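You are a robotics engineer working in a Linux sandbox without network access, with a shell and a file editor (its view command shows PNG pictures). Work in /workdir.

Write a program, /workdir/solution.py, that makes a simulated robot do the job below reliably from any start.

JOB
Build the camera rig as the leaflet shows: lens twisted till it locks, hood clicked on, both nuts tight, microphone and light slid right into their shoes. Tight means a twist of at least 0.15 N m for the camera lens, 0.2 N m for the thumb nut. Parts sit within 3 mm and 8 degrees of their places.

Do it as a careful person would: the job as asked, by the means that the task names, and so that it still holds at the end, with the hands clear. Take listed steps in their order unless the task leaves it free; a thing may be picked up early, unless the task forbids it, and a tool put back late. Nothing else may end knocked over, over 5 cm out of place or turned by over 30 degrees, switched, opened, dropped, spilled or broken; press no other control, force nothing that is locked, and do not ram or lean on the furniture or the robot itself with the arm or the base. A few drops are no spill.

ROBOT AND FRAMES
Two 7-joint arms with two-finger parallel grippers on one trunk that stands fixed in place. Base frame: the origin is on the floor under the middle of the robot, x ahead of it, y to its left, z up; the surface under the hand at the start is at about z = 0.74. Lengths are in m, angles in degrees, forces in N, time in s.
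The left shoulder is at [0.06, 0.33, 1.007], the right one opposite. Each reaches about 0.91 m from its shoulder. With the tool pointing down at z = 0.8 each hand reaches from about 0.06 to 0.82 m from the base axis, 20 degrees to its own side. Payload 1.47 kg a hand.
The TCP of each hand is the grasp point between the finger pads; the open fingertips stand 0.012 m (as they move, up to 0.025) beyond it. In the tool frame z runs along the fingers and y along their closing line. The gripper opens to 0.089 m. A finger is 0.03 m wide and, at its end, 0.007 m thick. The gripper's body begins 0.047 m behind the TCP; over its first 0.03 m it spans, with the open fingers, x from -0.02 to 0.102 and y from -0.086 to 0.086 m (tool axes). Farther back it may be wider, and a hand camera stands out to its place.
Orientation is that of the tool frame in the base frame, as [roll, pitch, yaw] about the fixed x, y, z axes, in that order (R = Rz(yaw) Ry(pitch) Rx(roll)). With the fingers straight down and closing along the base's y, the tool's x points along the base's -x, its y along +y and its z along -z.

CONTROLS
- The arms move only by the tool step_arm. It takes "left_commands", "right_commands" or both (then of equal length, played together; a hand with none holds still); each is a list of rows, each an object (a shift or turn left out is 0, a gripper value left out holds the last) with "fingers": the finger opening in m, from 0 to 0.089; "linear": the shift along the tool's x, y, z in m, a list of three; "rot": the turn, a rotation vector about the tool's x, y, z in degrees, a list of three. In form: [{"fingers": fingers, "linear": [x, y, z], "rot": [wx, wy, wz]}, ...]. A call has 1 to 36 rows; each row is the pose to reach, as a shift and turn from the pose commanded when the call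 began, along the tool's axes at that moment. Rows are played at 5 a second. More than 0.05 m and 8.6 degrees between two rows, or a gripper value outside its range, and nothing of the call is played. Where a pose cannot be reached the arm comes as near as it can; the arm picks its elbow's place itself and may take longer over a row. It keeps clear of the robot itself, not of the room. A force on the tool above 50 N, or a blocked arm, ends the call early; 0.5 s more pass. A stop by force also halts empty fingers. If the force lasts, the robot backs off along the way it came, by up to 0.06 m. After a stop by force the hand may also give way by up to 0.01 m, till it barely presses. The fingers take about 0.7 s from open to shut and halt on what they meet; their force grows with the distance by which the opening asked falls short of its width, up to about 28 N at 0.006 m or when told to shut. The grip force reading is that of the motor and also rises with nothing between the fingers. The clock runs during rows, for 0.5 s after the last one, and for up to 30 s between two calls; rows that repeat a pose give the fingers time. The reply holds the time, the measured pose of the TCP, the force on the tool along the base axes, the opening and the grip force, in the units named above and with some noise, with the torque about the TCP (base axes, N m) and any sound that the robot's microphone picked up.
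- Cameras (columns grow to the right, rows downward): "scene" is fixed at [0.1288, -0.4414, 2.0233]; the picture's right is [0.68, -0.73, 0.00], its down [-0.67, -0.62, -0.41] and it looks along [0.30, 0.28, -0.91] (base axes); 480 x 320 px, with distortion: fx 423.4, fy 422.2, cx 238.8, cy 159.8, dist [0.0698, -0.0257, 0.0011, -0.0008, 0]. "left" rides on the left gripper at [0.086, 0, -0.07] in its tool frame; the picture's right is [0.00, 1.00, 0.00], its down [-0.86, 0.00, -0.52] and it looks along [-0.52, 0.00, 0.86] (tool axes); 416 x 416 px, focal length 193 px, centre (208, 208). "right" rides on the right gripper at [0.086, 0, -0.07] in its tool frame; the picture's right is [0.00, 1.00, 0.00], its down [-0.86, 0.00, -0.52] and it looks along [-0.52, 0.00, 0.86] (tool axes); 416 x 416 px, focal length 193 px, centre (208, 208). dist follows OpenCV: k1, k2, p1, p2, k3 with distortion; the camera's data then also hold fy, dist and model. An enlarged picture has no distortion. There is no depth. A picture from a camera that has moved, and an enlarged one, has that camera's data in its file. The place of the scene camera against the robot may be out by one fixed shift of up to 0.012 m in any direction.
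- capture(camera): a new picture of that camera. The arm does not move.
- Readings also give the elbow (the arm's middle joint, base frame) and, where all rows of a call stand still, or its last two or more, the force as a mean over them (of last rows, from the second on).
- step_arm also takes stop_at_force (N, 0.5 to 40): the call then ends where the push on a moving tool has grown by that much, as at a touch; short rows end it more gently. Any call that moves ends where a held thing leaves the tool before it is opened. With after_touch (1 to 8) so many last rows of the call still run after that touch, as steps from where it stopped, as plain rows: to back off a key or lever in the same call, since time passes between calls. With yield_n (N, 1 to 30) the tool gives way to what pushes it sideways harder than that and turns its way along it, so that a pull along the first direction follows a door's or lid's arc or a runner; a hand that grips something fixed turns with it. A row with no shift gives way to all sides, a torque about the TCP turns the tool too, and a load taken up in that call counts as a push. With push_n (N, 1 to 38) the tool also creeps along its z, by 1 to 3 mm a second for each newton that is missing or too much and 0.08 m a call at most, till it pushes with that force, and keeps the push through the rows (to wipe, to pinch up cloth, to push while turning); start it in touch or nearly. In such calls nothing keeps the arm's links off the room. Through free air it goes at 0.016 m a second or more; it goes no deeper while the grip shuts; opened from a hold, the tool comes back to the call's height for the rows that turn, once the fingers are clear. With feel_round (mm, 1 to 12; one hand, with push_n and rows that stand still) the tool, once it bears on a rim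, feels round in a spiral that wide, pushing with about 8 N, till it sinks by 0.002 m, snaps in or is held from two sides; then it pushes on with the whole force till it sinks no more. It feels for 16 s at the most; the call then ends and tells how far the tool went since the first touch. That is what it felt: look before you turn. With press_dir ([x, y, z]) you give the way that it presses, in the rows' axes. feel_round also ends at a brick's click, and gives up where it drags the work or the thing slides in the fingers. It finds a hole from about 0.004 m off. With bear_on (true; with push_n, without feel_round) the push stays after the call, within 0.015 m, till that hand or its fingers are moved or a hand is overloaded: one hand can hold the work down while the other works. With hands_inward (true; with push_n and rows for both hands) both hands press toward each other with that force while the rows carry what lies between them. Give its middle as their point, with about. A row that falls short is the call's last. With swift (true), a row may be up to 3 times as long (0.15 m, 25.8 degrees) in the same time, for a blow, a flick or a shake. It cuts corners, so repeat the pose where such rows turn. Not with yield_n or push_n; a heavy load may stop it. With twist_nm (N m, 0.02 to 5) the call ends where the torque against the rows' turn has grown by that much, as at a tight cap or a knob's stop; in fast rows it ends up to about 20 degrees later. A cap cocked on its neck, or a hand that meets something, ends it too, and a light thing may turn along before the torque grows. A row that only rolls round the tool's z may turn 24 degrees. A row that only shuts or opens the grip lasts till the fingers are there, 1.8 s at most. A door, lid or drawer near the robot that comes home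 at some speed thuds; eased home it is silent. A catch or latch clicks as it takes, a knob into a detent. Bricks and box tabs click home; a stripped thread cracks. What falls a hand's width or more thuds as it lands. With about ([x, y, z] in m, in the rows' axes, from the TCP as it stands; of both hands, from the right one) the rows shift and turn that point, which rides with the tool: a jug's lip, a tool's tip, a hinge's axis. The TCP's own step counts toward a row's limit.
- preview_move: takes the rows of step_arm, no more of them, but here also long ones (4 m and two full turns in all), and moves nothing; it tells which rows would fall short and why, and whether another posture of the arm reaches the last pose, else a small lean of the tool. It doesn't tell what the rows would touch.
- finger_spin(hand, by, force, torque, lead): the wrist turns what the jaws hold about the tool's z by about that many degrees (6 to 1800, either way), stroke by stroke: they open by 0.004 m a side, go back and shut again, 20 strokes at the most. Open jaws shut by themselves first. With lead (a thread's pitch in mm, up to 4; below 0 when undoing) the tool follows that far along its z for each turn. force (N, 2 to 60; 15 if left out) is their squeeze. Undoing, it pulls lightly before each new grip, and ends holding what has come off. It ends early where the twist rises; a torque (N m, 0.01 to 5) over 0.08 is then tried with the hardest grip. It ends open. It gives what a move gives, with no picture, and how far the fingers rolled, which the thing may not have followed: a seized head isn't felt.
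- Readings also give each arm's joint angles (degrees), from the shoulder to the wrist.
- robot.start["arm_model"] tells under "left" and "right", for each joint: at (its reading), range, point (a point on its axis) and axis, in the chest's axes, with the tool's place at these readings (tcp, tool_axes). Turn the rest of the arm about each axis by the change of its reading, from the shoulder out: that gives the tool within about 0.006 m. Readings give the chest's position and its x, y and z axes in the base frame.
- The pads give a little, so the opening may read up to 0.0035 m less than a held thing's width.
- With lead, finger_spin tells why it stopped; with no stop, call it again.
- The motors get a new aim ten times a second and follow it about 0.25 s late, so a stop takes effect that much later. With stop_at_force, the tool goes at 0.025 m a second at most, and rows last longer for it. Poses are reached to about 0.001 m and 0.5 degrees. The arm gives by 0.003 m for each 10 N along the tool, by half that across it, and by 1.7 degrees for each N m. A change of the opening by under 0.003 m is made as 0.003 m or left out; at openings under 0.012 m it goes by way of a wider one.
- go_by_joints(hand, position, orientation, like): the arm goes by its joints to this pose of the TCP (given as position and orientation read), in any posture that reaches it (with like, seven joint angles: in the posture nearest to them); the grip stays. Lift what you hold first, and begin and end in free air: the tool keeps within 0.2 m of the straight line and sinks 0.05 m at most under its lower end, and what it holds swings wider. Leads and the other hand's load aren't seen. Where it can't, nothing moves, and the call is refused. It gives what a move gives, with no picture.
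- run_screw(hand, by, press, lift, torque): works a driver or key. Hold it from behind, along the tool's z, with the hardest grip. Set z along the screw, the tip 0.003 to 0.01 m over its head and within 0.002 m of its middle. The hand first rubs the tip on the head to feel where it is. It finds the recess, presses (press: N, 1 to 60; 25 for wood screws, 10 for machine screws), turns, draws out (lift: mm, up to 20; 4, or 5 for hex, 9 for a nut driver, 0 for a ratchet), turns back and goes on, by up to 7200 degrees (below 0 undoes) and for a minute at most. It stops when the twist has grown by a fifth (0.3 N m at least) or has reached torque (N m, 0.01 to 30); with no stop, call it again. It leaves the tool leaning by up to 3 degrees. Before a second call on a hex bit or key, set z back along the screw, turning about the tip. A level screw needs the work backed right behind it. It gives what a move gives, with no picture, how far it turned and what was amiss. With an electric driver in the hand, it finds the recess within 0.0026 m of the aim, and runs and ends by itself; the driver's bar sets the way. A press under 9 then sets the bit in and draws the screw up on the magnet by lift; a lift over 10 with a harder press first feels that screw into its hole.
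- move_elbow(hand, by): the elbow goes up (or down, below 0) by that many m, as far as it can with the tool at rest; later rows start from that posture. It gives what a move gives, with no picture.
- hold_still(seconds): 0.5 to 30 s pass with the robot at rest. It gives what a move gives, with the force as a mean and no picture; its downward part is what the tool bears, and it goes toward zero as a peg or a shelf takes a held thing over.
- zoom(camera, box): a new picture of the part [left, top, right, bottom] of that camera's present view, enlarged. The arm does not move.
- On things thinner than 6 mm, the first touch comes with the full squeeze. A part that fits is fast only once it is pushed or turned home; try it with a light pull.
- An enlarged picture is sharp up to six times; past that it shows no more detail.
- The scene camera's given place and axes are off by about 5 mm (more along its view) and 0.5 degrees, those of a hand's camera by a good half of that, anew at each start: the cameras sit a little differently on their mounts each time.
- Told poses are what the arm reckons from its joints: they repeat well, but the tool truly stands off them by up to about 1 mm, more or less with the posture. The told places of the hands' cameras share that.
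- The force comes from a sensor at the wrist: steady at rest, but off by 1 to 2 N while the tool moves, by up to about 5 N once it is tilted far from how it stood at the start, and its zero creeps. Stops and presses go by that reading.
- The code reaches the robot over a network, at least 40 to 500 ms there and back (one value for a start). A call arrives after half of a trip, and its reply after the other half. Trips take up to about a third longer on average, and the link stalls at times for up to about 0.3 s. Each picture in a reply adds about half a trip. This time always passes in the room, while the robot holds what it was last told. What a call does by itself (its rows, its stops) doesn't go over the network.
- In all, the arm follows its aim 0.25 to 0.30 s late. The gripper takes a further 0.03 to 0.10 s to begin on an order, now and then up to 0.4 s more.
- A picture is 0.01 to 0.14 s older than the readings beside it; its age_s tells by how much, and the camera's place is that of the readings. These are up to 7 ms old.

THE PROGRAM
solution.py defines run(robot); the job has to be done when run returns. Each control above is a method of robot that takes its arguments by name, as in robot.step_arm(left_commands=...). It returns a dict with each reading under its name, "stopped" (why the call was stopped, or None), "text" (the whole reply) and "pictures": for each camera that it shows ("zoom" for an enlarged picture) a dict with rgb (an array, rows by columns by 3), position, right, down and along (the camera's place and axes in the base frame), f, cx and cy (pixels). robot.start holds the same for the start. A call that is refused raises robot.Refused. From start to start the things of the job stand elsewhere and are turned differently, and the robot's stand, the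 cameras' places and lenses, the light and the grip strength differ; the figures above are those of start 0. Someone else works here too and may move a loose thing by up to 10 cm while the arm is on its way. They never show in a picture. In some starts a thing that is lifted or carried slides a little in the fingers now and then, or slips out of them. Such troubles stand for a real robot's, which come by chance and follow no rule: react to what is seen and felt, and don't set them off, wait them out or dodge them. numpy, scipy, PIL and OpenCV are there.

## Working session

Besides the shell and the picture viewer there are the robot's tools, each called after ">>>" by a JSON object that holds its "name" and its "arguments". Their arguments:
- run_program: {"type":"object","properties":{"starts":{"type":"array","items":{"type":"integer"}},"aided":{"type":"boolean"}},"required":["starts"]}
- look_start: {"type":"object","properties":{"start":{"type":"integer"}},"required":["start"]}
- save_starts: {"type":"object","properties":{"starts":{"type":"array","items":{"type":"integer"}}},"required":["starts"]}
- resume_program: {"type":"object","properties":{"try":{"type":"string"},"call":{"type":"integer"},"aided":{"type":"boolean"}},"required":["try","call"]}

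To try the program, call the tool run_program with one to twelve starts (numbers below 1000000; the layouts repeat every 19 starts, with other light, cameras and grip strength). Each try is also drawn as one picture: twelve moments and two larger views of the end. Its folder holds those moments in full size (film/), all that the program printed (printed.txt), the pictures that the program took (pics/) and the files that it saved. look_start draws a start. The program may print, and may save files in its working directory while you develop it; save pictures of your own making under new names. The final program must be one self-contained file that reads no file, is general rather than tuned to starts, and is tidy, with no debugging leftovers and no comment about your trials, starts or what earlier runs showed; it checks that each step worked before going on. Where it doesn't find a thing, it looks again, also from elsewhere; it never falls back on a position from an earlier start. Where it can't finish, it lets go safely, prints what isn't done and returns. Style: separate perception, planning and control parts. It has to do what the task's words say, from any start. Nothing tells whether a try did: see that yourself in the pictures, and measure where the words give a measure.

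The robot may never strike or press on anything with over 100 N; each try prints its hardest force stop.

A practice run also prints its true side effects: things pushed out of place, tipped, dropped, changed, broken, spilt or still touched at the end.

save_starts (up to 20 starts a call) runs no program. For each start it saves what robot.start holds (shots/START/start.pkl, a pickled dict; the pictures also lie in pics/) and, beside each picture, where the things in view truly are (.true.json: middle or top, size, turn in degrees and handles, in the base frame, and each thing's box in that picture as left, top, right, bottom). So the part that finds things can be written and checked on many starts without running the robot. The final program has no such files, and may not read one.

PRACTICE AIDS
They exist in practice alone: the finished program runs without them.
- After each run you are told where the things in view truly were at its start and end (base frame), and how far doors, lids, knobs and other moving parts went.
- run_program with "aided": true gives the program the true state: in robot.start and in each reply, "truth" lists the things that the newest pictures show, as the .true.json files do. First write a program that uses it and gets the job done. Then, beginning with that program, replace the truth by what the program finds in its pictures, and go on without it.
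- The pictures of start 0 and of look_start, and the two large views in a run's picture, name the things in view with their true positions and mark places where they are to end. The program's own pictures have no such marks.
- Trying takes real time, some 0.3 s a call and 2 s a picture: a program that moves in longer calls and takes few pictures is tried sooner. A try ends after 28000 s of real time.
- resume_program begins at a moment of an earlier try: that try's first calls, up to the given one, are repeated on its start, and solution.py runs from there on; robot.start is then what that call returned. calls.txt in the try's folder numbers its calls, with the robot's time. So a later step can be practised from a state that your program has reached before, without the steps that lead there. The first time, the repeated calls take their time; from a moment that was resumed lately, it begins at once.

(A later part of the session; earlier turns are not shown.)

>>> {"name": "run_program", "arguments": {"starts": [208,209,210,211,212,213,214,215,216,217,218,219]}}

```text
start 208: the program did not end by itself; ended at 29 s after 26 calls; force stops 0; side effects: none; picture: runs/059_start208/film.png
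truly, at the start (base frame, m): rig base middle [0.679, -0.043, 0.793], turned -84.0 degrees; video camera middle [0.532, 0.03, 0.765], turned -104.0 degrees; battery pack middle [0.472, -0.259, 0.765], turned 46.0 degrees; top bar middle [0.793, 0.034, 0.762], turned -90.0 degrees; wooden grip middle [0.657, -0.215, 0.777], turned -153.0 degrees; wooden grip middle [0.763, 0.197, 0.777], turned 77.0 degrees; shotgun microphone middle [0.468, 0.165, 0.758], turned 56.0 degrees; video light middle [0.551, -0.308, 0.77], turned 63.0 degrees; amber filter middle [0.77, -0.243, 0.774], turned -76.0 degrees; camera lens middle [0.433, 0.047, 0.764], turned 153.0 degrees; lens hood middle [0.54, -0.114, 0.751], turned -69.0 degrees; thumb nut middle [0.693, 0.191, 0.747], turned 80.0 degrees; thumb nut middle [0.574, 0.14, 0.747], turned 71.0 degrees; large sail middle [0.505, -0.408, 0.784], turned -90.0 degrees
truly, at the end (base frame, m): rig base middle [0.679, -0.043, 0.793], turned -84.0 degrees; video camera middle [0.532, 0.03, 0.765], turned -104.0 degrees; battery pack middle [0.472, -0.259, 0.765], turned 46.0 degrees; top bar middle [0.793, 0.034, 0.762], turned -90.0 degrees; wooden grip middle [0.657, -0.215, 0.777], turned -153.0 degrees; wooden grip middle [0.763, 0.197, 0.777], turned 77.0 degrees; shotgun microphone middle [0.468, 0.165, 0.758], turned 56.0 degrees; video light middle [0.551, -0.308, 0.77], turned 63.0 degrees; amber filter middle [0.77, -0.243, 0.774], turned -76.0 degrees; camera lens middle [0.433, 0.047, 0.764], turned 153.0 degrees; lens hood middle [0.54, -0.114, 0.751], turned -69.0 degrees; thumb nut middle [0.693, 0.191, 0.747], turned 80.0 degrees; thumb nut middle [0.574, 0.14, 0.747], turned 71.0 degrees; large sail middle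 [0.505, -0.408, 0.784], turned -90.0 degrees; large sail middle [0.505, -0.463, 0.784], turned -90.0 degrees; sail stand middle [0.505, -0.465, 0.775], turned -90.0 degrees

start 209: the program ran to its end; ended at 1368 s after 535 calls; force stops 0; side effects: none; picture: runs/059_start209/film.png
truly, at the start (base frame, m): rig base middle [0.572, -0.14, 0.793], turned -99.0 degrees; video camera middle [0.4, -0.078, 0.765], turned -86.0 degrees; battery pack middle [0.446, -0.419, 0.765], turned 166.0 degrees; top bar middle [0.732, -0.218, 0.762], turned -79.0 degrees; wooden grip middle [0.694, 0.041, 0.777], turned -29.0 degrees; wooden grip middle [0.355, 0.119, 0.777], turned -145.0 degrees; shotgun microphone middle [0.431, 0.054, 0.758], turned -16.0 degrees; video light middle [0.49, -0.338, 0.77], turned -176.0 degrees; amber filter middle [0.605, -0.397, 0.774], turned -74.0 degrees; camera lens middle [0.429, -0.186, 0.764], turned -81.0 degrees; lens hood middle [0.396, -0.28, 0.751], turned -34.0 degrees; thumb nut middle [0.58, 0.087, 0.747], turned -43.0 degrees; thumb nut middle [0.497, 0.06, 0.747], turned 124.0 degrees; large sail middle [0.455, -0.508, 0.784], turned -90.0 degrees; large sail middle [0.455, -0.563, 0.784], turned -90.0 degrees; filter block middle [0.604, -0.397, 0.749], turned -74.0 degrees
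truly, at the end (base frame, m): rig base middle [0.577, -0.139, 0.793], turned -98.0 degrees; video camera middle [0.557, -0.136, 0.787], turned -98.0 degrees; battery pack middle [0.609, -0.143, 0.778], turned 82.0 degrees; top bar middle [0.56, -0.136, 0.835], turned -98.0 degrees; wooden grip middle [0.544, -0.243, 0.79], turned -97.0 degrees; wooden grip middle [0.576, -0.029, 0.79], turned -152.0 degrees; shotgun microphone middle [0.574, -0.09, 0.854], turned -99.0 degrees; video light middle [0.564, -0.185, 0.866], turned -98.0 degrees; amber filter middle [0.558, -0.184, 0.883], turned -98.0 degrees; camera lens middle [0.514, -0.13, 0.786], turned 82.0 degrees; lens hood middle [0.485, -0.126, 0.786], turned -98.0 degrees; thumb nut middle [0.576, -0.03, 0.843], turned -73.0 degrees; thumb nut middle [0.545, -0.243, 0.843], turned 100.0 degrees; large sail middle [0.455, -0.508, 0.784], turned -90.0 degrees; large sail middle [0.455, -0.563, 0.784], turned -90.0 degrees; large sail middle [0.455, -0.618, 0.784], turned -90.0 degrees
microphone: the microphone is not in its place
The rig is built.

start 210: the program ran to its end; ended at 1663 s after 536 calls; force stops 0; side effects: none; picture: runs/059_start210/film.png
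truly, at the start (base frame, m): rig base middle [0.618, -0.11, 0.793], turned -90.0 degrees; video camera middle [0.448, 0.002, 0.765], turned -175.0 degrees; battery pack middle [0.505, -0.094, 0.765], turned -20.0 degrees; top bar middle [0.745, -0.051, 0.762], turned -96.0 degrees; wooden grip middle [0.422, 0.177, 0.777], turned -57.0 degrees; wooden grip middle [0.596, 0.112, 0.777], turned 0.0 degrees; shotgun microphone middle [0.409, 0.097, 0.758], turned -40.0 degrees; video light middle [0.56, -0.291, 0.77], turned 88.0 degrees; amber filter middle [0.628, -0.337, 0.774], turned -105.0 degrees; camera lens middle [0.422, -0.134, 0.764], turned -87.0 degrees; lens hood middle [0.417, -0.376, 0.751], turned 104.0 degrees; thumb nut middle [0.56, 0.064, 0.747], turned 11.0 degrees; thumb nut middle [0.527, 0.133, 0.747], turned -3.0 degrees; large sail middle [0.455, -0.458, 0.784], turned -90.0 degrees; filter block middle [0.627, -0.337, 0.749], turned -105.0 degrees; large sail middle [0.455, -0.513, 0.784], turned -90.0 degrees
truly, at the end (base frame, m): rig base middle [0.622, -0.112, 0.793], turned -91.0 degrees; video camera middle [0.601, -0.111, 0.787], turned -91.0 degrees; battery pack middle [0.654, -0.113, 0.778], turned -91.0 degrees; top bar middle [0.604, -0.111, 0.835], turned -91.0 degrees; wooden grip middle [0.607, -0.004, 0.79], turned -66.0 degrees; wooden grip middle [0.602, -0.22, 0.79], turned 59.0 degrees; shotgun microphone middle [0.612, -0.064, 0.854], turned -91.0 degrees; video light middle [0.614, -0.159, 0.866], turned -91.0 degrees; amber filter middle [0.607, -0.159, 0.883], turned -91.0 degrees; camera lens middle [0.557, -0.11, 0.786], turned 89.0 degrees; lens hood middle [0.529, -0.11, 0.786], turned -91.0 degrees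; thumb nut middle [0.602, -0.22, 0.843], turned 30.0 degrees; thumb nut middle [0.607, -0.004, 0.843], turned -30.0 degrees; large sail middle [0.455, -0.458, 0.784], turned -90.0 degrees; large sail middle [0.455, -0.513, 0.784], turned -90.0 degrees; large sail middle [0.455, -0.568, 0.784], turned -90.0 degrees
camera: the right hand did not get to its pose (it fell short)
The rig is built.

start 211: the program ran to its end; ended at 1756 s after 625 calls; force stops 0; side effects: none; picture: runs/059_start211/film.png
truly, at the start (base frame, m): rig base middle [0.6, -0.029, 0.793], turned 88.0 degrees; video camera middle [0.417, 0.074, 0.765], turned -174.0 degrees; battery pack middle [0.477, -0.161, 0.765], turned 2.0 degrees; top bar middle [0.747, -0.1, 0.762], turned -91.0 degrees; wooden grip middle [0.35, 0.155, 0.777], turned 114.0 degrees; wooden grip middle [0.459, 0.164, 0.777], turned 64.0 degrees; shotgun microphone middle [0.373, 0.242, 0.758], turned 6.0 degrees; video light middle [0.5, -0.214, 0.77], turned 17.0 degrees; amber filter middle [0.577, -0.246, 0.774], turned -98.0 degrees; camera lens middle [0.398, -0.024, 0.764], turned 0.0 degrees; lens hood middle [0.377, -0.228, 0.751], turned 44.0 degrees; thumb nut middle [0.543, 0.177, 0.747], turned -97.0 degrees; thumb nut middle [0.6, 0.153, 0.747], turned -100.0 degrees; long mast middle [0.62, -0.365, 0.813], turned -90.0 degrees; filter block middle [0.576, -0.246, 0.749], turned -98.0 degrees; large sail middle [0.455, -0.358, 0.784], turned -90.0 degrees
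truly, at the end (base frame, m): rig base middle [0.605, -0.028, 0.793], turned -91.0 degrees; video camera middle [0.584, -0.028, 0.787], turned -91.0 degrees; battery pack middle [0.637, -0.028, 0.778], turned 89.0 degrees; top bar middle [0.588, -0.027, 0.835], turned -91.0 degrees; wooden grip middle [0.586, -0.136, 0.79], turned 110.0 degrees; wooden grip middle [0.59, 0.08, 0.79], turned 99.0 degrees; shotgun microphone middle [0.596, 0.021, 0.854], turned -91.0 degrees; video light middle [0.598, -0.076, 0.866], turned -91.0 degrees; amber filter middle [0.592, -0.076, 0.883], turned -91.0 degrees; camera lens middle [0.54, -0.027, 0.786], turned -91.0 degrees; lens hood middle [0.512, -0.026, 0.786], turned 89.0 degrees; thumb nut middle [0.59, 0.08, 0.843], turned -119.0 degrees; thumb nut middle [0.586, -0.136, 0.843], turned -149.0 degrees; large sail middle [0.455, -0.413, 0.784], turned -90.0 degrees; large sail middle [0.455, -0.468, 0.784], turned -90.0 degrees; large sail middle [0.455, -0.358, 0.784], turned -90.0 degrees
camera: it slipped
camera: the camera does not show in the fingers
camera: the camera did not stay where it was set down
camera: the camera is not where it was
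left grip: it slipped
The rig is built.

start 212: the program did not end by itself; ended at 71 s after 47 calls; force stops 0; side effects: none; picture: runs/059_start212/film.png
truly, at the start (base frame, m): rig base middle [0.633, -0.103, 0.793], turned -89.0 degrees; video camera middle [0.433, -0.026, 0.765], turned -86.0 degrees; battery pack middle [0.358, -0.105, 0.765], turned 98.0 degrees; top bar middle [0.746, -0.085, 0.762], turned -92.0 degrees; wooden grip middle [0.52, -0.055, 0.777], turned -128.0 degrees; wooden grip middle [0.518, -0.166, 0.777], turned -87.0 degrees; shotgun microphone middle [0.42, 0.099, 0.758], turned -31.0 degrees; video light middle [0.532, -0.321, 0.77], turned -65.0 degrees; amber filter middle [0.667, -0.345, 0.774], turned -114.0 degrees; camera lens middle [0.439, -0.146, 0.764], turned -6.0 degrees; lens hood middle [0.417, -0.27, 0.751], turned 27.0 degrees; thumb nut middle [0.56, 0.088, 0.747], turned -96.0 degrees; thumb nut middle [0.505, 0.146, 0.747], turned 156.0 degrees; large sail middle [0.455, -0.459, 0.784], turned -90.0 degrees
truly, at the end (base frame, m): rig base middle [0.633, -0.103, 0.793], turned -89.0 degrees; video camera middle [0.433, -0.026, 0.765], turned -86.0 degrees; battery pack middle [0.358, -0.105, 0.765], turned 98.0 degrees; top bar middle [0.746, -0.085, 0.762], turned -92.0 degrees; wooden grip middle [0.52, -0.055, 0.777], turned -128.0 degrees; wooden grip middle [0.518, -0.166, 0.777], turned -87.0 degrees; shotgun microphone middle [0.42, 0.099, 0.758], turned -31.0 degrees; video light middle [0.532, -0.321, 0.77], turned -65.0 degrees; amber filter middle [0.667, -0.345, 0.774], turned -114.0 degrees; camera lens middle [0.439, -0.146, 0.764], turned -6.0 degrees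; lens hood middle [0.417, -0.27, 0.751], turned 27.0 degrees; thumb nut middle [0.56, 0.088, 0.747], turned -96.0 degrees; thumb nut middle [0.505, 0.146, 0.747], turned 156.0 degrees; bar rest middle [0.746, -0.085, 0.747], turned -92.0 degrees; large sail middle [0.455, -0.459, 0.784], turned -90.0 degrees; large sail middle [0.455, -0.514, 0.784], turned -90.0 degrees

start 213: the program ran to its end; ended at 2457 s after 895 calls; force stops 0; side effects: none; picture: runs/059_start213/film.png
truly, at the start (base frame, m): rig base middle [0.619, -0.126, 0.793], turned -87.0 degrees; video camera middle [0.429, -0.019, 0.765], turned -95.0 degrees; battery pack middle [0.749, -0.334, 0.765], turned -171.0 degrees; top bar middle [0.746, -0.141, 0.762], turned -86.0 degrees; wooden grip middle [0.735, 0.022, 0.777], turned 18.0 degrees; wooden grip middle [0.61, 0.093, 0.777], turned 129.0 degrees; shotgun microphone middle [0.394, 0.1, 0.758], turned 55.0 degrees; video light middle [0.503, -0.356, 0.77], turned 155.0 degrees; amber filter middle [0.616, -0.333, 0.774], turned -88.0 degrees; camera lens middle [0.478, -0.134, 0.764], turned -102.0 degrees; lens hood middle [0.407, -0.236, 0.751], turned -88.0 degrees; thumb nut middle [0.508, 0.059, 0.747], turned -25.0 degrees; thumb nut middle [0.525, 0.109, 0.747], turned -175.0 degrees; large sail middle [0.455, -0.458, 0.784], turned -90.0 degrees; large sail middle [0.455, -0.513, 0.784], turned -90.0 degrees; filter block middle [0.615, -0.333, 0.749], turned -88.0 degrees
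truly, at the end (base frame, m): rig base middle [0.625, -0.128, 0.793], turned -88.0 degrees; video camera middle [0.604, -0.128, 0.787], turned -88.0 degrees; battery pack middle [0.657, -0.127, 0.778], turned -88.0 degrees; top bar middle [0.608, -0.129, 0.835], turned -88.0 degrees; wooden grip middle [0.611, -0.237, 0.79], turned 110.0 degrees; wooden grip middle [0.603, -0.02, 0.79], turned 161.0 degrees; shotgun microphone middle [0.612, -0.081, 0.854], turned -88.0 degrees; video light middle [0.62, -0.176, 0.866], turned -88.0 degrees; amber filter middle [0.616, -0.333, 0.774], turned -88.0 degrees; camera lens middle [0.56, -0.13, 0.786], turned 92.0 degrees; lens hood middle [0.531, -0.131, 0.786], turned -87.0 degrees; thumb nut middle [0.611, -0.236, 0.843], turned -12.0 degrees; thumb nut middle [0.603, -0.021, 0.843], turned -93.0 degrees; large sail middle [0.455, -0.458, 0.784], turned -90.0 degrees; large sail middle [0.455, -0.513, 0.784], turned -90.0 degrees; large sail middle [0.455, -0.568, 0.784], turned -90.0 degrees
light: the base does not show where it was
light: the base was not found
light: the base was not found
light: the base was not found
light: the base was not found
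light: the base was not found
light: the base was not found
giving up on the light
Not done: light, filter

start 214: the program did not end by itself; ended at 31 s after 26 calls; force stops 0; side effects: none; picture: runs/059_start214/film.png
truly, at the start (base frame, m): rig base middle [0.714, -0.074, 0.793], turned -87.0 degrees; video camera middle [0.522, -0.031, 0.765], turned -98.0 degrees; battery pack middle [0.834, -0.331, 0.765], turned -103.0 degrees; top bar middle [0.835, -0.111, 0.762], turned -93.0 degrees; wooden grip middle [0.612, -0.132, 0.777], turned 6.0 degrees; wooden grip middle [0.619, -0.016, 0.777], turned 92.0 degrees; shotgun microphone middle [0.503, 0.097, 0.758], turned -43.0 degrees; video light middle [0.591, -0.33, 0.77], turned 14.0 degrees; amber filter middle [0.704, -0.304, 0.774], turned -111.0 degrees; camera lens middle [0.546, -0.141, 0.764], turned -92.0 degrees; lens hood middle [0.521, -0.255, 0.751], turned 164.0 degrees; thumb nut middle [0.585, 0.076, 0.747], turned 48.0 degrees; thumb nut middle [0.58, 0.186, 0.747], turned 171.0 degrees
truly, at the end (base frame, m): rig base middle [0.714, -0.074, 0.793], turned -87.0 degrees; video camera middle [0.522, -0.031, 0.765], turned -98.0 degrees; battery pack middle [0.834, -0.331, 0.765], turned -103.0 degrees; top bar middle [0.835, -0.111, 0.762], turned -93.0 degrees; wooden grip middle [0.612, -0.132, 0.777], turned 6.0 degrees; wooden grip middle [0.619, -0.016, 0.777], turned 92.0 degrees; shotgun microphone middle [0.503, 0.097, 0.758], turned -43.0 degrees; video light middle [0.591, -0.33, 0.77], turned 14.0 degrees; amber filter middle [0.704, -0.304, 0.774], turned -111.0 degrees; camera lens middle [0.546, -0.141, 0.764], turned -92.0 degrees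; lens hood middle [0.521, -0.255, 0.751], turned 164.0 degrees; thumb nut middle [0.585, 0.076, 0.747], turned 48.0 degrees; thumb nut middle [0.58, 0.186, 0.747], turned 171.0 degrees; large sail middle [0.555, -0.459, 0.784], turned -90.0 degrees; large sail middle [0.555, -0.514, 0.784], turned -90.0 degrees; filter block middle [0.703, -0.303, 0.749], turned -111.0 degrees

start 215: the program ran to its end; ended at 1751 s after 591 calls; force stops 0; side effects: none; picture: runs/059_start215/film.png
truly, at the start (base frame, m): rig base middle [0.681, -0.04, 0.793], turned -92.0 degrees; video camera middle [0.512, 0.035, 0.765], turned 153.0 degrees; battery pack middle [0.412, -0.228, 0.765], turned -108.0 degrees; top bar middle [0.795, -0.034, 0.762], turned -95.0 degrees; wooden grip middle [0.584, -0.059, 0.777], turned 115.0 degrees; wooden grip middle [0.778, 0.134, 0.777], turned -165.0 degrees; shotgun microphone middle [0.432, 0.177, 0.758], turned -78.0 degrees; video light middle [0.585, -0.301, 0.77], turned -65.0 degrees; amber filter middle [0.696, -0.315, 0.774], turned -102.0 degrees; camera lens middle [0.49, -0.084, 0.764], turned -87.0 degrees; lens hood middle [0.562, -0.17, 0.751], turned -38.0 degrees; thumb nut middle [0.679, 0.182, 0.747], turned -78.0 degrees; thumb nut middle [0.544, 0.15, 0.747], turned 52.0 degrees; large sail middle [0.505, -0.409, 0.784], turned -90.0 degrees
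truly, at the end (base frame, m): rig base middle [0.686, -0.043, 0.793], turned -93.0 degrees; video camera middle [0.665, -0.041, 0.787], turned -93.0 degrees; battery pack middle [0.718, -0.044, 0.778], turned -93.0 degrees; top bar middle [0.668, -0.041, 0.835], turned -93.0 degrees; wooden grip middle [0.662, -0.15, 0.79], turned 112.0 degrees; wooden grip middle [0.675, 0.067, 0.79], turned -169.0 degrees; shotgun microphone middle [0.678, 0.007, 0.854], turned -93.0 degrees; video light middle [0.676, -0.09, 0.866], turned -94.0 degrees; amber filter middle [0.67, -0.09, 0.883], turned -94.0 degrees; camera lens middle [0.621, -0.039, 0.786], turned 87.0 degrees; lens hood middle [0.592, -0.037, 0.786], turned -93.0 degrees; thumb nut middle [0.662, -0.149, 0.843], turned -62.0 degrees; thumb nut middle [0.674, 0.066, 0.843], turned 30.0 degrees; large sail middle [0.505, -0.409, 0.784], turned -90.0 degrees; large sail middle [0.505, -0.464, 0.784], turned -90.0 degrees; large sail middle [0.505, -0.519, 0.784], turned -90.0 degrees
left nut: it slipped
The rig is built.

start 216: the program ran to its end; ended at 1514 s after 579 calls; force stops 0; side effects: none; picture: runs/059_start216/film.png
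truly, at the start (base frame, m): rig base middle [0.638, -0.124, 0.793], turned -90.0 degrees; video camera middle [0.404, -0.023, 0.765], turned -117.0 degrees; battery pack middle [0.523, -0.116, 0.765], turned 146.0 degrees; top bar middle [0.745, -0.01, 0.762], turned -92.0 degrees; wooden grip middle [0.4, 0.144, 0.777], turned -146.0 degrees; wooden grip middle [0.574, 0.108, 0.777], turned 152.0 degrees; shotgun microphone middle [0.397, 0.086, 0.758], turned 97.0 degrees; video light middle [0.479, -0.316, 0.77], turned -80.0 degrees; amber filter middle [0.559, -0.316, 0.774], turned -58.0 degrees; camera lens middle [0.437, -0.139, 0.764], turned 157.0 degrees; lens hood middle [0.39, -0.346, 0.751], turned 59.0 degrees; thumb nut middle [0.518, 0.05, 0.747], turned 87.0 degrees; thumb nut middle [0.499, 0.152, 0.747], turned -71.0 degrees; filter block middle [0.558, -0.317, 0.749], turned -58.0 degrees; large sail middle [0.455, -0.458, 0.784], turned -90.0 degrees; long mast middle [0.62, -0.465, 0.813], turned -90.0 degrees
truly, at the end (base frame, m): rig base middle [0.643, -0.126, 0.793], turned -91.0 degrees; video camera middle [0.622, -0.125, 0.787], turned -91.0 degrees; battery pack middle [0.675, -0.126, 0.778], turned -91.0 degrees; top bar middle [0.625, -0.126, 0.835], turned -91.0 degrees; wooden grip middle [0.628, -0.018, 0.79], turned -148.0 degrees; wooden grip middle [0.624, -0.233, 0.79], turned 180.0 degrees; shotgun microphone middle [0.634, -0.079, 0.854], turned -91.0 degrees; video light middle [0.635, -0.174, 0.866], turned -91.0 degrees; amber filter middle [0.629, -0.173, 0.883], turned -91.0 degrees; camera lens middle [0.578, -0.124, 0.786], turned 89.0 degrees; lens hood middle [0.55, -0.124, 0.786], turned -91.0 degrees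; thumb nut middle [0.623, -0.234, 0.843], turned 66.0 degrees; thumb nut middle [0.628, -0.018, 0.843], turned -91.0 degrees; large sail middle [0.455, -0.458, 0.784], turned -90.0 degrees; large sail middle [0.455, -0.513, 0.784], turned -90.0 degrees; large sail middle [0.455, -0.568, 0.784], turned -90.0 degrees
battery: it slipped
lens: it slipped
The rig is built.

start 217: the program ran to its end; ended at 1517 s after 499 calls; force stops 0; side effects: none; picture: runs/059_start217/film.png
truly, at the start (base frame, m): rig base middle [0.621, -0.105, 0.793], turned -95.0 degrees; video camera middle [0.438, -0.024, 0.765], turned -4.0 degrees; battery pack middle [0.44, -0.34, 0.765], turned -45.0 degrees; top bar middle [0.739, -0.078, 0.762], turned -91.0 degrees; wooden grip middle [0.663, 0.106, 0.777], turned -86.0 degrees; wooden grip middle [0.562, 0.17, 0.777], turned -131.0 degrees; shotgun microphone middle [0.404, 0.062, 0.758], turned 85.0 degrees; video light middle [0.515, -0.375, 0.77], turned 97.0 degrees; amber filter middle [0.676, -0.369, 0.774], turned -121.0 degrees; camera lens middle [0.494, -0.135, 0.764], turned -159.0 degrees; lens hood middle [0.408, -0.216, 0.751], turned -83.0 degrees; thumb nut middle [0.496, 0.057, 0.747], turned -144.0 degrees; thumb nut middle [0.469, 0.137, 0.747], turned -91.0 degrees; large sail middle [0.455, -0.458, 0.784], turned -90.0 degrees; large sail middle [0.455, -0.513, 0.784], turned -90.0 degrees; long mast middle [0.62, -0.465, 0.813], turned -90.0 degrees
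truly, at the end (base frame, m): rig base middle [0.627, -0.104, 0.793], turned -94.0 degrees; video camera middle [0.606, -0.102, 0.787], turned -94.0 degrees; battery pack middle [0.659, -0.105, 0.778], turned -94.0 degrees; top bar middle [0.61, -0.102, 0.835], turned -94.0 degrees; wooden grip middle [0.603, -0.21, 0.79], turned -179.0 degrees; wooden grip middle [0.617, 0.005, 0.79], turned -106.0 degrees; shotgun microphone middle [0.62, -0.055, 0.854], turned -94.0 degrees; video light middle [0.617, -0.15, 0.866], turned -93.0 degrees; amber filter middle [0.611, -0.15, 0.883], turned 87.0 degrees; camera lens middle [0.562, -0.1, 0.786], turned -94.0 degrees; lens hood middle [0.534, -0.098, 0.786], turned -94.0 degrees; thumb nut middle [0.602, -0.21, 0.843], turned -169.0 degrees; thumb nut middle [0.617, 0.005, 0.843], turned -121.0 degrees; large sail middle [0.455, -0.458, 0.784], turned -90.0 degrees; large sail middle [0.455, -0.513, 0.784], turned -90.0 degrees; large sail middle [0.455, -0.568, 0.784], turned -90.0 degrees
The rig is built.

start 218: the program ran to its end; ended at 1675 s after 515 calls; force stops 0; side effects: none; picture: runs/059_start218/film.png
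truly, at the start (base frame, m): rig base middle [0.618, -0.232, 0.793], turned 88.0 degrees; video camera middle [0.449, -0.096, 0.765], turned -11.0 degrees; battery pack middle [0.4, -0.431, 0.765], turned 20.0 degrees; top bar middle [0.731, -0.151, 0.762], turned -90.0 degrees; wooden grip middle [0.662, -0.042, 0.777], turned -57.0 degrees; wooden grip middle [0.422, -0.018, 0.777], turned 97.0 degrees; shotgun microphone middle [0.36, 0.028, 0.758], turned -158.0 degrees; video light middle [0.552, -0.407, 0.77], turned 165.0 degrees; amber filter middle [0.635, -0.474, 0.774], turned -81.0 degrees; camera lens middle [0.452, -0.267, 0.764], turned 10.0 degrees; lens hood middle [0.372, -0.316, 0.751], turned 10.0 degrees; thumb nut middle [0.559, -0.011, 0.747], turned -56.0 degrees; thumb nut middle [0.482, 0.054, 0.747], turned 65.0 degrees; large sail middle [0.455, -0.558, 0.784], turned -90.0 degrees; large sail middle [0.455, -0.613, 0.784], turned -90.0 degrees; long mast middle [0.62, -0.565, 0.813], turned -90.0 degrees
truly, at the end (base frame, m): rig base middle [0.626, -0.234, 0.793], turned -93.0 degrees; video camera middle [0.605, -0.232, 0.787], turned -93.0 degrees; battery pack middle [0.658, -0.235, 0.778], turned 87.0 degrees; top bar middle [0.608, -0.233, 0.835], turned -93.0 degrees; wooden grip middle [0.604, -0.341, 0.79], turned -1.0 degrees; wooden grip middle [0.613, -0.125, 0.79], turned 94.0 degrees; shotgun microphone middle [0.618, -0.185, 0.854], turned -93.0 degrees; video light middle [0.617, -0.281, 0.866], turned -92.0 degrees; amber filter middle [0.611, -0.281, 0.883], turned -92.0 degrees; camera lens middle [0.561, -0.23, 0.786], turned -93.0 degrees; lens hood middle [0.533, -0.229, 0.786], turned -93.0 degrees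; thumb nut middle [0.604, -0.341, 0.843], turned -79.0 degrees; thumb nut middle [0.613, -0.125, 0.843], turned 44.0 degrees; large sail middle [0.455, -0.558, 0.784], turned -90.0 degrees; large sail middle [0.455, -0.613, 0.784], turned -90.0 degrees; large sail middle [0.455, -0.668, 0.784], turned -90.0 degrees
The rig is built.

start 219: the program did not end by itself; ended at 88 s after 47 calls; force stops 0; side effects: none; picture: runs/059_start219/film.png
truly, at the start (base frame, m): rig base middle [0.618, -0.06, 0.793], turned -90.0 degrees; video camera middle [0.407, 0.026, 0.765], turned -69.0 degrees; battery pack middle [0.709, -0.299, 0.765], turned -64.0 degrees; top bar middle [0.745, -0.036, 0.762], turned -82.0 degrees; wooden grip middle [0.599, 0.132, 0.777], turned 130.0 degrees; wooden grip middle [0.725, 0.174, 0.777], turned 81.0 degrees; shotgun microphone middle [0.43, 0.186, 0.758], turned 5.0 degrees; video light middle [0.526, -0.237, 0.77], turned -84.0 degrees; amber filter middle [0.631, -0.311, 0.774], turned -76.0 degrees; camera lens middle [0.47, -0.143, 0.764], turned -113.0 degrees; lens hood middle [0.396, -0.236, 0.751], turned 74.0 degrees; thumb nut middle [0.497, 0.037, 0.747], turned -13.0 degrees; thumb nut middle [0.498, 0.112, 0.747], turned -119.0 degrees; large sail middle [0.455, -0.409, 0.784], turned -90.0 degrees; filter block middle [0.63, -0.311, 0.749], turned -76.0 degrees; large sail middle [0.455, -0.464, 0.784], turned -90.0 degrees
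truly, at the end (base frame, m): rig base middle [0.618, -0.06, 0.793], turned -90.0 degrees; video camera middle [0.407, 0.026, 0.765], turned -69.0 degrees; battery pack middle [0.709, -0.299, 0.765], turned -64.0 degrees; top bar middle [0.745, -0.036, 0.762], turned -82.0 degrees; wooden grip middle [0.599, 0.132, 0.777], turned 130.0 degrees; wooden grip middle [0.725, 0.174, 0.777], turned 81.0 degrees; shotgun microphone middle [0.43, 0.186, 0.758], turned 5.0 degrees; video light middle [0.526, -0.237, 0.77], turned -84.0 degrees; amber filter middle [0.631, -0.311, 0.774], turned -76.0 degrees; camera lens middle [0.47, -0.143, 0.764], turned -113.0 degrees; lens hood middle [0.396, -0.236, 0.751], turned 74.0 degrees; thumb nut middle [0.497, 0.037, 0.747], turned -13.0 degrees; thumb nut middle [0.498, 0.112, 0.747], turned -119.0 degrees; large sail middle [0.455, -0.409, 0.784], turned -90.0 degrees; bar rest middle [0.745, -0.036, 0.747], turned -82.0 degrees; large sail middle [0.455, -0.464, 0.784], turned -90.0 degrees
```

```bash
cd /workdir; for s in 208 212 214 219; do echo == $s; ls runs/059_start$s runs/059_start$s/pics | head -30 | tr '\n' ' '; echo; cat runs/059_start$s/printed.txt | tail; tail -4 runs/059_start$s/calls.txt | cut -c1-250; done; free -m; cat /sys/fs/cgroup/memory.max /sys/fs/cgroup/memory.peak /sys/fs/cgroup/memory.events 2>/dev/null; dmesg 2>/dev/null | tail
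```

```text
== 208
runs/059_start208: calls.txt film film.png pics printed.txt solution.py  runs/059_start208/pics: 000_left.json 000_left.png 000_right.json 000_right.png 000_scene.json 000_scene.png 004_left.json 004_left.png 006_left.json 006_left.png 008_left.json 008_left.png 010_left.json 010_left.png 013_left.json 013_left.png 015_left.json 015_left.png 019_right.json 019_right.png 021_right.json 
23 27.6 s go_by_joints
24 27.6 s capture
25 29.1 s go_by_joints
26 29.2 s capture
== 212
runs/059_start212: calls.txt film film.png pics printed.txt solution.py  runs/059_start212/pics: 000_left.json 000_left.png 000_right.json 000_right.png 000_scene.json 000_scene.png 004_left.json 004_left.png 006_left.json 006_left.png 008_left.json 008_left.png 010_left.json 010_left.png 013_left.json 013_left.png 015_left.json 015_left.png 019_right.json 019_right.png 021_right.json 
44 68.4 s go_by_joints
45 68.5 s zoom
46 71.0 s go_by_joints
47 71.1 s zoom
== 214
runs/059_start214: calls.txt film film.png pics printed.txt solution.py  runs/059_start214/pics: 000_left.json 000_left.png 000_right.json 000_right.png 000_scene.json 000_scene.png 004_left.json 004_left.png 006_left.json 006_left.png 008_left.json 008_left.png 010_left.json 010_left.png 013_left.json 013_left.png 015_left.json 015_left.png 019_right.json 019_right.png 021_right.json 
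23 29.4 s go_by_joints
24 29.5 s capture
25 31.0 s go_by_joints
26 31.1 s capture
== 219
runs/059_start219: calls.txt film film.png pics printed.txt solution.py  runs/059_start219/pics: 000_left.json 000_left.png 000_right.json 000_right.png 000_scene.json 000_scene.png 004_left.json 004_left.png 006_left.json 006_left.png 008_left.json 008_left.png 011_left.json 011_left.png 013_left.json 013_left.png 015_left.json 015_left.png 019_right.json 019_right.png 021_right.json 
44 84.3 s go_by_joints
45 84.6 s zoom
46 87.4 s go_by_joints
47 87.7 s zoom
               total        used        free      shared  buff/cache   available
Mem:            3984         375        3231          13         639        3609
Swap:              0           0           0
```

```bash
cd /workdir; cat src/00_head.py | head -60; cat src/34_find.py; cat src/30_vision.py
```

```text
"""Builds the camera rig of the leaflet, step by step, with two arms and their hand cameras.

Parts of this file: geometry, models of the things, perception, planning, control, the job.
Lengths are in metres, angles in degrees, poses are 4 x 4 matrices.
"""
import collections
import contextlib
import functools
import itertools

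import cv2
import numpy as np
from scipy import ndimage
from scipy.spatial import ConvexHull, cKDTree
from scipy.spatial.transform import Rotation

MM = 0.001
TABLE_Z = 0.74
EX, EY, EZ = np.eye(3)


class Trouble(Exception):
    """A step did not work as planned."""


class Refusal(Trouble):
    """The robot refused a call; nothing moved."""


class WrongEnd(Trouble):
    """A part that looks the same from both ends was offered the wrong way round."""


# What ends a step: trouble, or a picture or a plan that can't be worked out.
FAULTS = (Trouble, ArithmeticError, LookupError, ValueError, cv2.error)


# ======================================================================================
# Geometry
# ======================================================================================

def unit(v):
    v = np.asarray(v, float)
    return v / np.maximum(np.linalg.norm(v, axis=-1, keepdims=True), 1e-12)


def pose(rotation=None, position=None):
    t = np.eye(4)
    if rotation is not None:
        t[:3, :3] = rotation
    if position is not None:
        t[:3, 3] = position
    return t


def shift(x=0.0, y=0.0, z=0.0):
    return pose(position=(x, y, z))


def turn(axis, degrees):


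# ======================================================================================
# Perception: finding things on the table
# ======================================================================================

def nearest_views(views, point, count):
    """The views that show a point largest."""
    seeing = []
    for view in views:
        seen = apply(inverse(view.camera), point)
        if view.holds(view.project(seen), 12) and view.open_pixels[tuple(view.project(seen)[::-1].astype(int))]:
            seeing.append((np.linalg.norm(seen) / view.f, view))
    return [view for _, view in sorted(seeing, key=lambda s: s[0])[:count]]


class Chart:
    """The space over the table in cells, coloured from several views.

    Layer 0 tells whether some view sees the table or a known thing through the cell, the others how many
    views see each paint that the known things don't explain.
    """

    CELL, STOREY, STOREYS = 2.5 * MM, 5 * MM, 36
    CORNER, SIZE = np.array([0.12, -0.76]), (400, 520)

    def __init__(self, views, known=()):
        self.views, pictures = views, []
        for view in views:
            explained = view.explained(known)
            layers = [np.maximum(view.paints[0], explained), *(view.paints[1:] * (1 - 0.7 * explained)), 1]
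            pictures.append([np.uint8(255 * layer * view.open_pixels) for layer in layers])
        self.cells = np.zeros((len(LAYERS), self.STOREYS, *self.SIZE), np.uint8)
        for k in range(self.STOREYS):
            plane = self.CELL * EY, self.CELL * EX, np.array([*self.CORNER, TABLE_Z + k * self.STOREY])
            total = np.zeros((len(LAYERS) + 1, *self.SIZE), np.uint16)
            for view, layers in zip(views, pictures):
                warped = np.array([cv2.warpPerspective(layer, view.homography(plane), self.SIZE[::-1],
                                                       flags=cv2.INTER_LINEAR | cv2.WARP_INVERSE_MAP) for layer in layers])
                total += warped
                np.maximum(self.cells[0, k], warped[0], out=self.cells[0, k])
            self.cells[1:, k] = np.float32(255) * total[1:-1] / np.maximum(total[-1], 300)

    def cells_of(self, points):
        return tuple(np.clip(np.round((points[:, :2] - self.CORNER) / self.CELL), 0, np.array(self.SIZE) - 1).astype(int).T)

    def room(self, parts):
        """Points on everything but the parts, and points of the table's top that nothing else takes up.

        What lies beyond the farthest part counts as a bank that rises from there.
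        """
        clouds = np.vstack([part.cloud() for part in parts])
        own = np.zeros(self.SIZE, bool)
        own[self.cells_of(clouds)] = True
        own = ndimage.distance_transform_edt(~own) * self.CELL
        foot = clouds[:, 0].max() + 0.02
        bare = ndimage.binary_opening(self.cells[0, 0] > 128, iterations=3)
        bare[int((foot - self.CORNER[0]) / self.CELL):] = False
        patches = ndimage.label(bare)[0]
        outline = cv2.convexHull(np.argwhere(patches == np.bincount(patches[bare]).argmax())[:, ::-1].astype(np.int32))
        top = ndimage.binary_erosion(cv2.fillConvexPoly(np.zeros(self.SIZE, np.uint8), outline, 1), iterations=3)
        foreign = ndimage.binary_opening(top & (self.cells[0, 0] < 128) & (own > 0.012), iterations=3)
        solid = (self.cells[0] < 128) & ndimage.binary_dilation(foreign, iterations=6) & (own > 0.008)
        solid = np.logical_and.accumulate(solid | (np.arange(self.STOREYS) < 6)[:, None, None]) & solid
        k, i, j = np.nonzero((solid & ~ndimage.binary_erosion(solid))[:, ::2, ::2])
        clutter = np.column_stack([self.CORNER + 2 * self.CELL * np.column_stack([i, j]), TABLE_Z + k * self.STOREY])
        y, height = np.meshgrid(np.arange(-0.8, 0.5, 0.012), np.arange(0, 0.28, 0.01))
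        bank = np.column_stack([foot + 0.7 * height.ravel(), y.ravel(), TABLE_Z + height.ravel()])
        free = top & (bare | (own < 0.012)) & ~ndimage.binary_dilation(foreign, iterations=6)
        return np.vstack([clutter, bank]), self.CORNER + self.CELL * np.argwhere(ndimage.binary_erosion(free, iterations=2))

    @staticmethod
    def stencil(kind, rest):
        """Points in a resting thing that show its paints from above, and points round it (paint 0)."""
        shape, dice = kind.shape_at(rest), np.random.default_rng(0)
        n = int(kind.radius / (2 * MM)) + 6
        xy = np.stack(np.meshgrid(*[np.arange(-n, n + 1) * 2 * MM] * 2, indexing="ij"), -1)
        feet = np.column_stack([xy.reshape(-1, 2) + apply(rest, kind.middle)[:2], np.full(xy.size // 2, -MM)])
        tops = 0.2 * shape.crossings(apply(inverse(rest), feet), apply(inverse(rest), feet + 0.2 * EZ))
        top = tops.max(1).reshape(xy.shape[:2])
        paint = np.array([LAYERS.index(p) for p in shape.paints])[tops.argmax(1)].reshape(top.shape)
        low = 0.9 if len(set(kind.shape.paints)) > 1 else 0.1 if shape is kind.shape else 0.5
        away, nearest = ndimage.distance_transform_edt(top == 0, return_indices=True)
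        groups = [(0, (away >= 2.5) & (away <= 4), 0.85 * top[tuple(nearest)])]
        for p in np.unique(paint[top > 0]):
            area = (top > 0) & (paint == p)
            core = ndimage.binary_erosion(area)
            groups.append((p, core if core.sum() > 0.3 * area.sum() else area, dice.uniform(low, 0.95, top.shape) * top))
        rows = []
        for p, area, z in groups:
            count = 40 if p == 0 else int(np.clip(5 * area.sum() ** 0.4, 4, 60))
            rows.append(dice.permutation(np.column_stack([xy[area], z[area], np.full(area.sum(), p)]))[:count])
        return np.vstack(rows)

    def matches(self, kind, rest, count, near=None):
        """The places where a thing lying that way fits the colours best, as (score, pose).

        They are sought all over the table's top, or else at all heights near a point.
        """
        stencil, edge = self.stencil(kind, rest), 52
        storeys = np.clip(np.round(stencil[:, 2] / self.STOREY), 0, self.STOREYS - 1).astype(int)
        paints, low, high, stride, lifts = stencil[:, 3].astype(int), np.array((edge, edge)), np.array(self.SIZE) - edge, 1, 1
        if near is not None:
            low, high = np.clip(np.ravel(self.cells_of(near[None])) + [[-40], [40]], (low, low + 2), (high - 2, high))
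            stride, lifts = 2, min(self.STOREYS - storeys.max(), 24)
        upright = abs(rest[2, 2]) > 0.99
        period = 180 if kind.fold == 2 and upright else 360
        turns = 1 if kind.round and upright else int(max(36, kind.radius / (1.6 * MM)) * period / 360 / stride)
        found = []
        for yaw in np.arange(turns) * period / turns:
            steps = np.clip(np.round(stencil[:, :2] @ turn(EZ, yaw)[:2, :2].T / self.CELL), -edge, edge).astype(int)
            sums = np.zeros((2, lifts, *-((low - high) // stride)), np.uint16)
            for paint, k, (i, j), (m, n) in zip(paints, storeys, low + steps, high + steps):
                sums[min(paint, 1)] += self.cells[paint, k:k + lifts, i:m:stride, j:n:stride]
            score = sums[0].astype(np.float32) * sums[1] / (255 ** 2 * np.sum(paints == 0) * np.sum(paints > 0))
            for _ in range(count):
                k, i, j = np.unravel_index(score.argmax(), score.shape)
                place = (*self.CORNER + (low + stride * np.array((i, j))) * self.CELL, TABLE_Z + k * self.STOREY)
                found.append((score.max(), np.array(place), yaw))
                score[:, max(i - 10, 0):i + 11, max(j - 10, 0):j + 11] = 0
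        best = []
        for score, place, yaw in sorted(found, key=lambda f: -f[0]):
            if all(np.linalg.norm(place - b[1]) > 0.02 or abs(wrap(yaw - b[2], period)) > 50 for b in best):
                best.append((score, place, yaw))
                if len(best) == count:
                    break
        centring = shift(*-apply(rest, kind.middle)[:2]) @ rest
        return [(score, shift(*place) @ turn(EZ, yaw) @ centring) for score, place, yaw in best]

    def guesses(self, kind, rests, near=None):
        return [(score * (1 if rest is kind.rests[0] else 0.9), where) for rest in rests
                for score, where in self.matches(kind, rest, 14 if near is None else 3, near)]

    def verify(self, thing, others, guesses, rough=False):
        """The guess at a thing's pose, apart from the others, that its edges and paints bear out best; with its merit.

        A holder that has been emptied has nearly the paints of a full one, so there the edges count twice.
        """
        def fits_in(where):
            cloud = apply(where, thing.kind.cloud[::5])
            return (cloud[:, 2].min() > TABLE_Z - 0.005
                    and sum(other.shape.holds(apply(inverse(other.pose), cloud)).mean() for other in others) < 0.12)

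        trial, best = Thing(thing.name, thing.kind), (0.0, None)
        for score, where in itertools.islice((g for g in sorted(guesses, key=lambda g: -g[0]) if fits_in(g[1])), 50):
            trial.put(where)
            views = nearest_views(self.views, trial.middle(), 4)
            if views and score > max(best[0], 0.2):
                if rough:
                    fit_things(views, [Freedom.propped(trial, 10)], (9, 7, 5, 4), others)
                hits = fit_things(views, [Freedom.resting(trial, 5)], (7, 5, 3, 2, 2)[2 * rough:], others)[trial]
                edges = support(hits) ** (2 if thing.width and trial.shape is thing.kind.with_holder else 1)
                if fits_in(trial.pose):
                    best = max(best, (score * edges * likeness(views, trial, others), trial.pose), key=lambda b: b[0])
        return best

# ======================================================================================
# Perception: pictures and the fitting of edges
# ======================================================================================

# Spans of brightness, redness and blueness of each paint, as logarithms against the table's colour.
PAINTS = {
    "table": ((-0.3, 0.25), (-0.03, 0.04), (-0.05, 0.025)),
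    "dark": ((-4, -0.75), (-0.06, 0.08), (-0.06, 0.07)),
    "slate": ((-0.85, -0.28), (-0.08, 0.0), (0.055, 0.15)),
    "foam": ((-1.2, -0.55), (-0.06, 0.02), (0.0, 0.09)),
    "metal": ((-0.8, 0.8), (-0.06, 0.01), (0.02, 0.1)),
    "panel": ((-1.2, 0.3), (-0.02, 0.1), (-0.2, 0.0)),
    "glass": ((-1.5, -0.6), (-0.8, -0.15), (0.12, 0.34)),
    "blue": ((-1.2, 0.0), (-0.6, -0.08), (0.2, 0.8)),
    "red": ((-1.6, 0.1), (0.25, 1.6), (-0.1, 0.1)),
    "wood": ((-1.3, -0.1), (0.18, 0.35), (-0.45, -0.15)),
    "amber": ((-1.1, 0.0), (0.34, 0.65), (-1.4, -0.4)),
}
LAYERS = [*PAINTS, "print"]


def camera_pose(picture):
    axes = np.column_stack([picture["right"], picture["down"], picture["along"]])
    return pose(Rotation.from_matrix(axes).as_matrix(), picture["position"])


class View:
    """A picture of a hand's camera.

    told is the camera's pose as the robot gives it, error the known part of the arm's error in that, and
    doubt the size of the rest in mm. grippers are the shapes and poses of the hands when it was taken.
    """

    def __init__(self, picture, hand, grippers):
        self.hand, self.grippers, self.told = hand, grippers, camera_pose(picture)
        self.error, self.doubt = np.eye(4), 0.5
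        self.rgb = np.asarray(picture["rgb"])
        self.image = cv2.GaussianBlur(np.sqrt(self.rgb.astype(np.float32) + 4) * 16, (0, 0), 0.7)
        self.f = float(picture["f"])
        self.centre = np.array([picture["cx"], picture["cy"]], float) - 0.5

    @property
    def camera(self):
        return self.told @ self.hand.flaw @ self.error

    def project(self, points):
        """Pixels of points given in the camera's frame."""
        return points[..., :2] / np.maximum(points[..., 2:], 1e-3) * self.f + self.centre

    def holds(self, pixels, margin=0):
        size = np.array(self.rgb.shape[1::-1]) - 1
        return ((pixels >= margin) & (pixels <= size - margin)).all(-1)

    def stamp(self, mask, corners, value):
        """Fills in the pixels that a convex solid covers."""
        corners = apply(inverse(self.camera), corners)
        if corners[:, 2].min() > 0.01:
            cv2.fillConvexPoly(mask, cv2.convexHull(self.project(corners).round().astype(np.int32)), value)

    def open_pixels(self):
        """Which pixels show the room and not a gripper."""
        mask = np.ones(self.rgb.shape[:2], np.uint8)
        for shape, at in self.grippers:
            for solid in shape.solids:
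                self.stamp(mask, apply(at, solid), 0)
        mask[int(self.centre[1] + 0.7 * self.f):] = 0
        return cv2.erode(mask, np.ones((11, 11), np.uint8))

    def paints(self):
        """How well each pixel matches each paint, from 0 to 1.

        Print is told by its many edges. Amber is glossy: where it shines, it looks like wood.
        """
        rgb = cv2.GaussianBlur(self.rgb.astype(np.float32), (0, 0), 0.8) + 8
        pixels = rgb[self.open_pixels > 0]
        grey = pixels[np.ptp(np.log(pixels / self.hand.tint), axis=1) < 0.1]
        table = np.median(grey[grey.mean(1) > 0.7 * np.percentile(grey.mean(1), 97)], 0) if len(grey) else 2 * self.hand.tint
        rgb = rgb / np.float32(table)
        features = np.log(np.dstack([rgb.mean(2), rgb[..., 0] / rgb[..., 1], rgb[..., 2] / rgb[..., 1]]))
        excess = [(features - np.clip(features, *spans.T)) / np.float32((0.12, 0.04, 0.022))
                  for spans in np.float32(list(PAINTS.values()))]
        busy = np.minimum(2 * cv2.GaussianBlur(np.max(self.edge_maps, 0), (0, 0), 3), 1)
        paints = dict(zip(PAINTS, np.exp(-0.5 * np.sum(np.square(excess), 3))), print=busy)
        paints["amber"] = np.maximum(paints["amber"], 0.75 * paints["wood"])
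        return np.array(list(paints.values()))

    def explained(self, things):
        """How well each pixel matches a paint that one of the things has there."""
        masks = np.zeros(self.paints.shape, np.uint8)
        for thing in things:
            for solid, paint in zip(thing.shape.solids, thing.shape.paints):
                self.stamp(masks[LAYERS.index(paint)], apply(thing.pose, solid), 1)
        return np.max(masks * self.paints, 0)

    def homography(self, plane):
        """Takes the coordinates (u, v, 1) of a plane, given by its two steps and its origin, to pixels."""
        camera = self.camera
        lens = np.array([[self.f, 0, self.centre[0]], [0, self.f, self.centre[1]], [0, 0, 1]])
        return lens @ camera[:3, :3].T @ np.column_stack([plane[0], plane[1], plane[2] - camera[:3, 3]])

    def sample(self, image, pixels):
        blocks = np.array_split(np.ascontiguousarray(pixels, np.float32), len(pixels) // 30000 + 1)
        return np.vstack([cv2.remap(image, block, None, cv2.INTER_LINEAR, borderMode=cv2.BORDER_REPLICATE) for block in blocks])

    def edge_maps(self):
        """How clear an edge each pixel is, from 0 to 1, across each of eight directions."""
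        down, right = np.gradient(cv2.GaussianBlur(self.image, (0, 0), 0.8), axis=(0, 1))
        slopes = [np.linalg.norm(right * np.cos(a) + down * np.sin(a), axis=2) for a in np.arange(8) * np.pi / 8]
        return [np.clip((2 * slopes[k] - slopes[k - 4]) / 6 - 0.3, 0, 1).astype(np.float32) for k in range(8)]

    def edge_strength(self, pixels, normals, blur):
        """The edge maps at sets of pixels, each pixel in the direction of its normal."""
        directions = np.round(np.arctan2(normals[:, 1], normals[:, 0]) / (np.pi / 8)).astype(int) % 8
        strength = np.zeros(pixels.shape[:2], np.float32)
        for k in np.unique(directions):
            edges = cv2.GaussianBlur(self.edge_maps[k], (0, 0), 0.7 * blur)
            strength[:, directions == k] = self.sample(np.sqrt(edges), pixels[:, directions == k])
        return strength * self.holds(pixels)


class Outline:
    """The edges of one shape in one view.

    placing(x) is the shape's pose in the camera's frame; it depends on the unknowns x that are listed.
    """

    CONTRAST = 2.0

    def __init__(self, view, shape, placing, unknowns, covers):
        self.view, self.shape, self.placing, self.unknowns, self.covers = view, shape, placing, unknowns, covers

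    def trace(self, x):
        """Works out which edge points show when the unknowns are x."""
        t = self.placing(x)
        points, across = self.shape.outline(inverse(t)[:3, 3])
        seen = apply(t, points)
        keep = self.view.holds(self.view.project(seen), 4) & (seen[:, 2] > 0.03)
        for shape, at in self.covers:
            if keep.any():
                keep[keep] = ~shape.hides(apply(inverse(at), seen[keep]), inverse(at)[:3, 3], 1.0 * MM)
        self.points, seen = points[keep], seen[keep]
        self.normals = unit((across[keep] @ t[:3, :3].T)[:, :2])
        self.scale = self.view.f / seen[:, 2]

    def pixels(self, x):
        return self.view.project(apply(self.placing(x), self.points))

    def search(self, x, reach):
        """Finds for each point the picture's edge within that many metres across it."""
        start = self.pixels(x)
        self.found = start
        self.strength = self.hits = np.zeros(len(start))
        if not len(start):
            return
        window = np.maximum(reach * self.scale, 1.5)[:, None]
        half = int(min(window.max(), 60)) + 2
        steps = np.arange(-half, half + 1.0)
        line = start[:, None] + steps[:, None] * self.normals[:, None]
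        side = self.normals[:, None, ::-1] * (1, -1)
        profile = sum(self.view.sample(self.view.image, line + k * side) for k in (-1.5, 0, 1.5)) / 3
        slope = np.linalg.norm(np.gradient(profile, axis=1), axis=2) / np.sqrt(3)
        left, middle, right = slope[:, :-2], slope[:, 1:-1], slope[:, 2:]
        peak = (middle >= left) & (middle > right) & (np.abs(steps[1:-1]) <= window)
        merit = peak * np.sqrt(middle) * np.exp(-(steps[1:-1] / window) ** 2)
        pick = np.arange(len(start)), merit.argmax(1)
        a, b, c = left[pick], middle[pick], right[pick]
        offset = steps[1:-1][pick[1]] + np.clip(0.5 * (c - a) / np.maximum(2 * b - a - c, 1e-6), -0.5, 0.5)
        self.found = start + offset[:, None] * self.normals
        self.strength = (merit[pick] > 0) * np.clip((b - 0.4 * self.CONTRAST) / self.CONTRAST, 0, 1)

    def misfit(self, x):
        """How far each point is from its edge, in metres."""
        return np.sum((self.pixels(x) - self.found) * self.normals, 1) / self.scale

    def slopes(self, x, spread):
        """How the misfits change with each unknown, counted in its spread."""
        here, slopes = self.misfit(x), np.zeros((len(self.points), len(x)))
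        for k in self.unknowns[spread[self.unknowns] > 0]:
            slopes[:, k] = (self.misfit(x + 1e-3 * spread * (np.arange(len(x)) == k)) - here) / 1e-3
        return slopes


def fit_edges(outlines, spread, reaches):
    """Finds the unknowns that lay the outlines on the pictures' edges.

    spread is how far each unknown may be expected from 0; reaches are the search distances in mm,
    one for each round.
    """
    x, traced = np.zeros(len(spread)), np.inf
    for reach in np.array(reaches) * MM:
        for outline in outlines:
            if reach < 0.6 * traced or reach > 3 * MM:
                outline.trace(x)
            outline.search(x, reach)
        traced = reach if reach < 0.6 * traced else traced
        used = [o for o in outlines if len(o.points)]
        if not used:
            break
        strength = np.concatenate([o.strength for o in used])
        pixel = 1 / np.concatenate([o.scale for o in used])
        r = np.concatenate([o.misfit(x) for o in used])
        jacobian = np.vstack([o.slopes(x, spread) for o in used])
        step = np.zeros(len(x))
        for width in (0.6, 0.45, 0.3, 0.3):
            outlier = (r + jacobian @ step) / np.hypot(width * reach, 0.5 * pixel)
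            weight = strength / (pixel ** 2 + (0.25 * MM) ** 2) / (1 + outlier ** 2) ** 2
            normal = jacobian.T @ (jacobian * weight[:, None]) + np.eye(len(x))
            step = -np.linalg.solve(normal, jacobian.T @ (weight * r) + x / np.maximum(spread, 1e-12))
        x = x + step * spread
        for o in used:
            o.hits = o.strength * (np.abs(o.misfit(x)) < np.hypot(0.4 * MM, 0.9 / o.scale))
    return x
```

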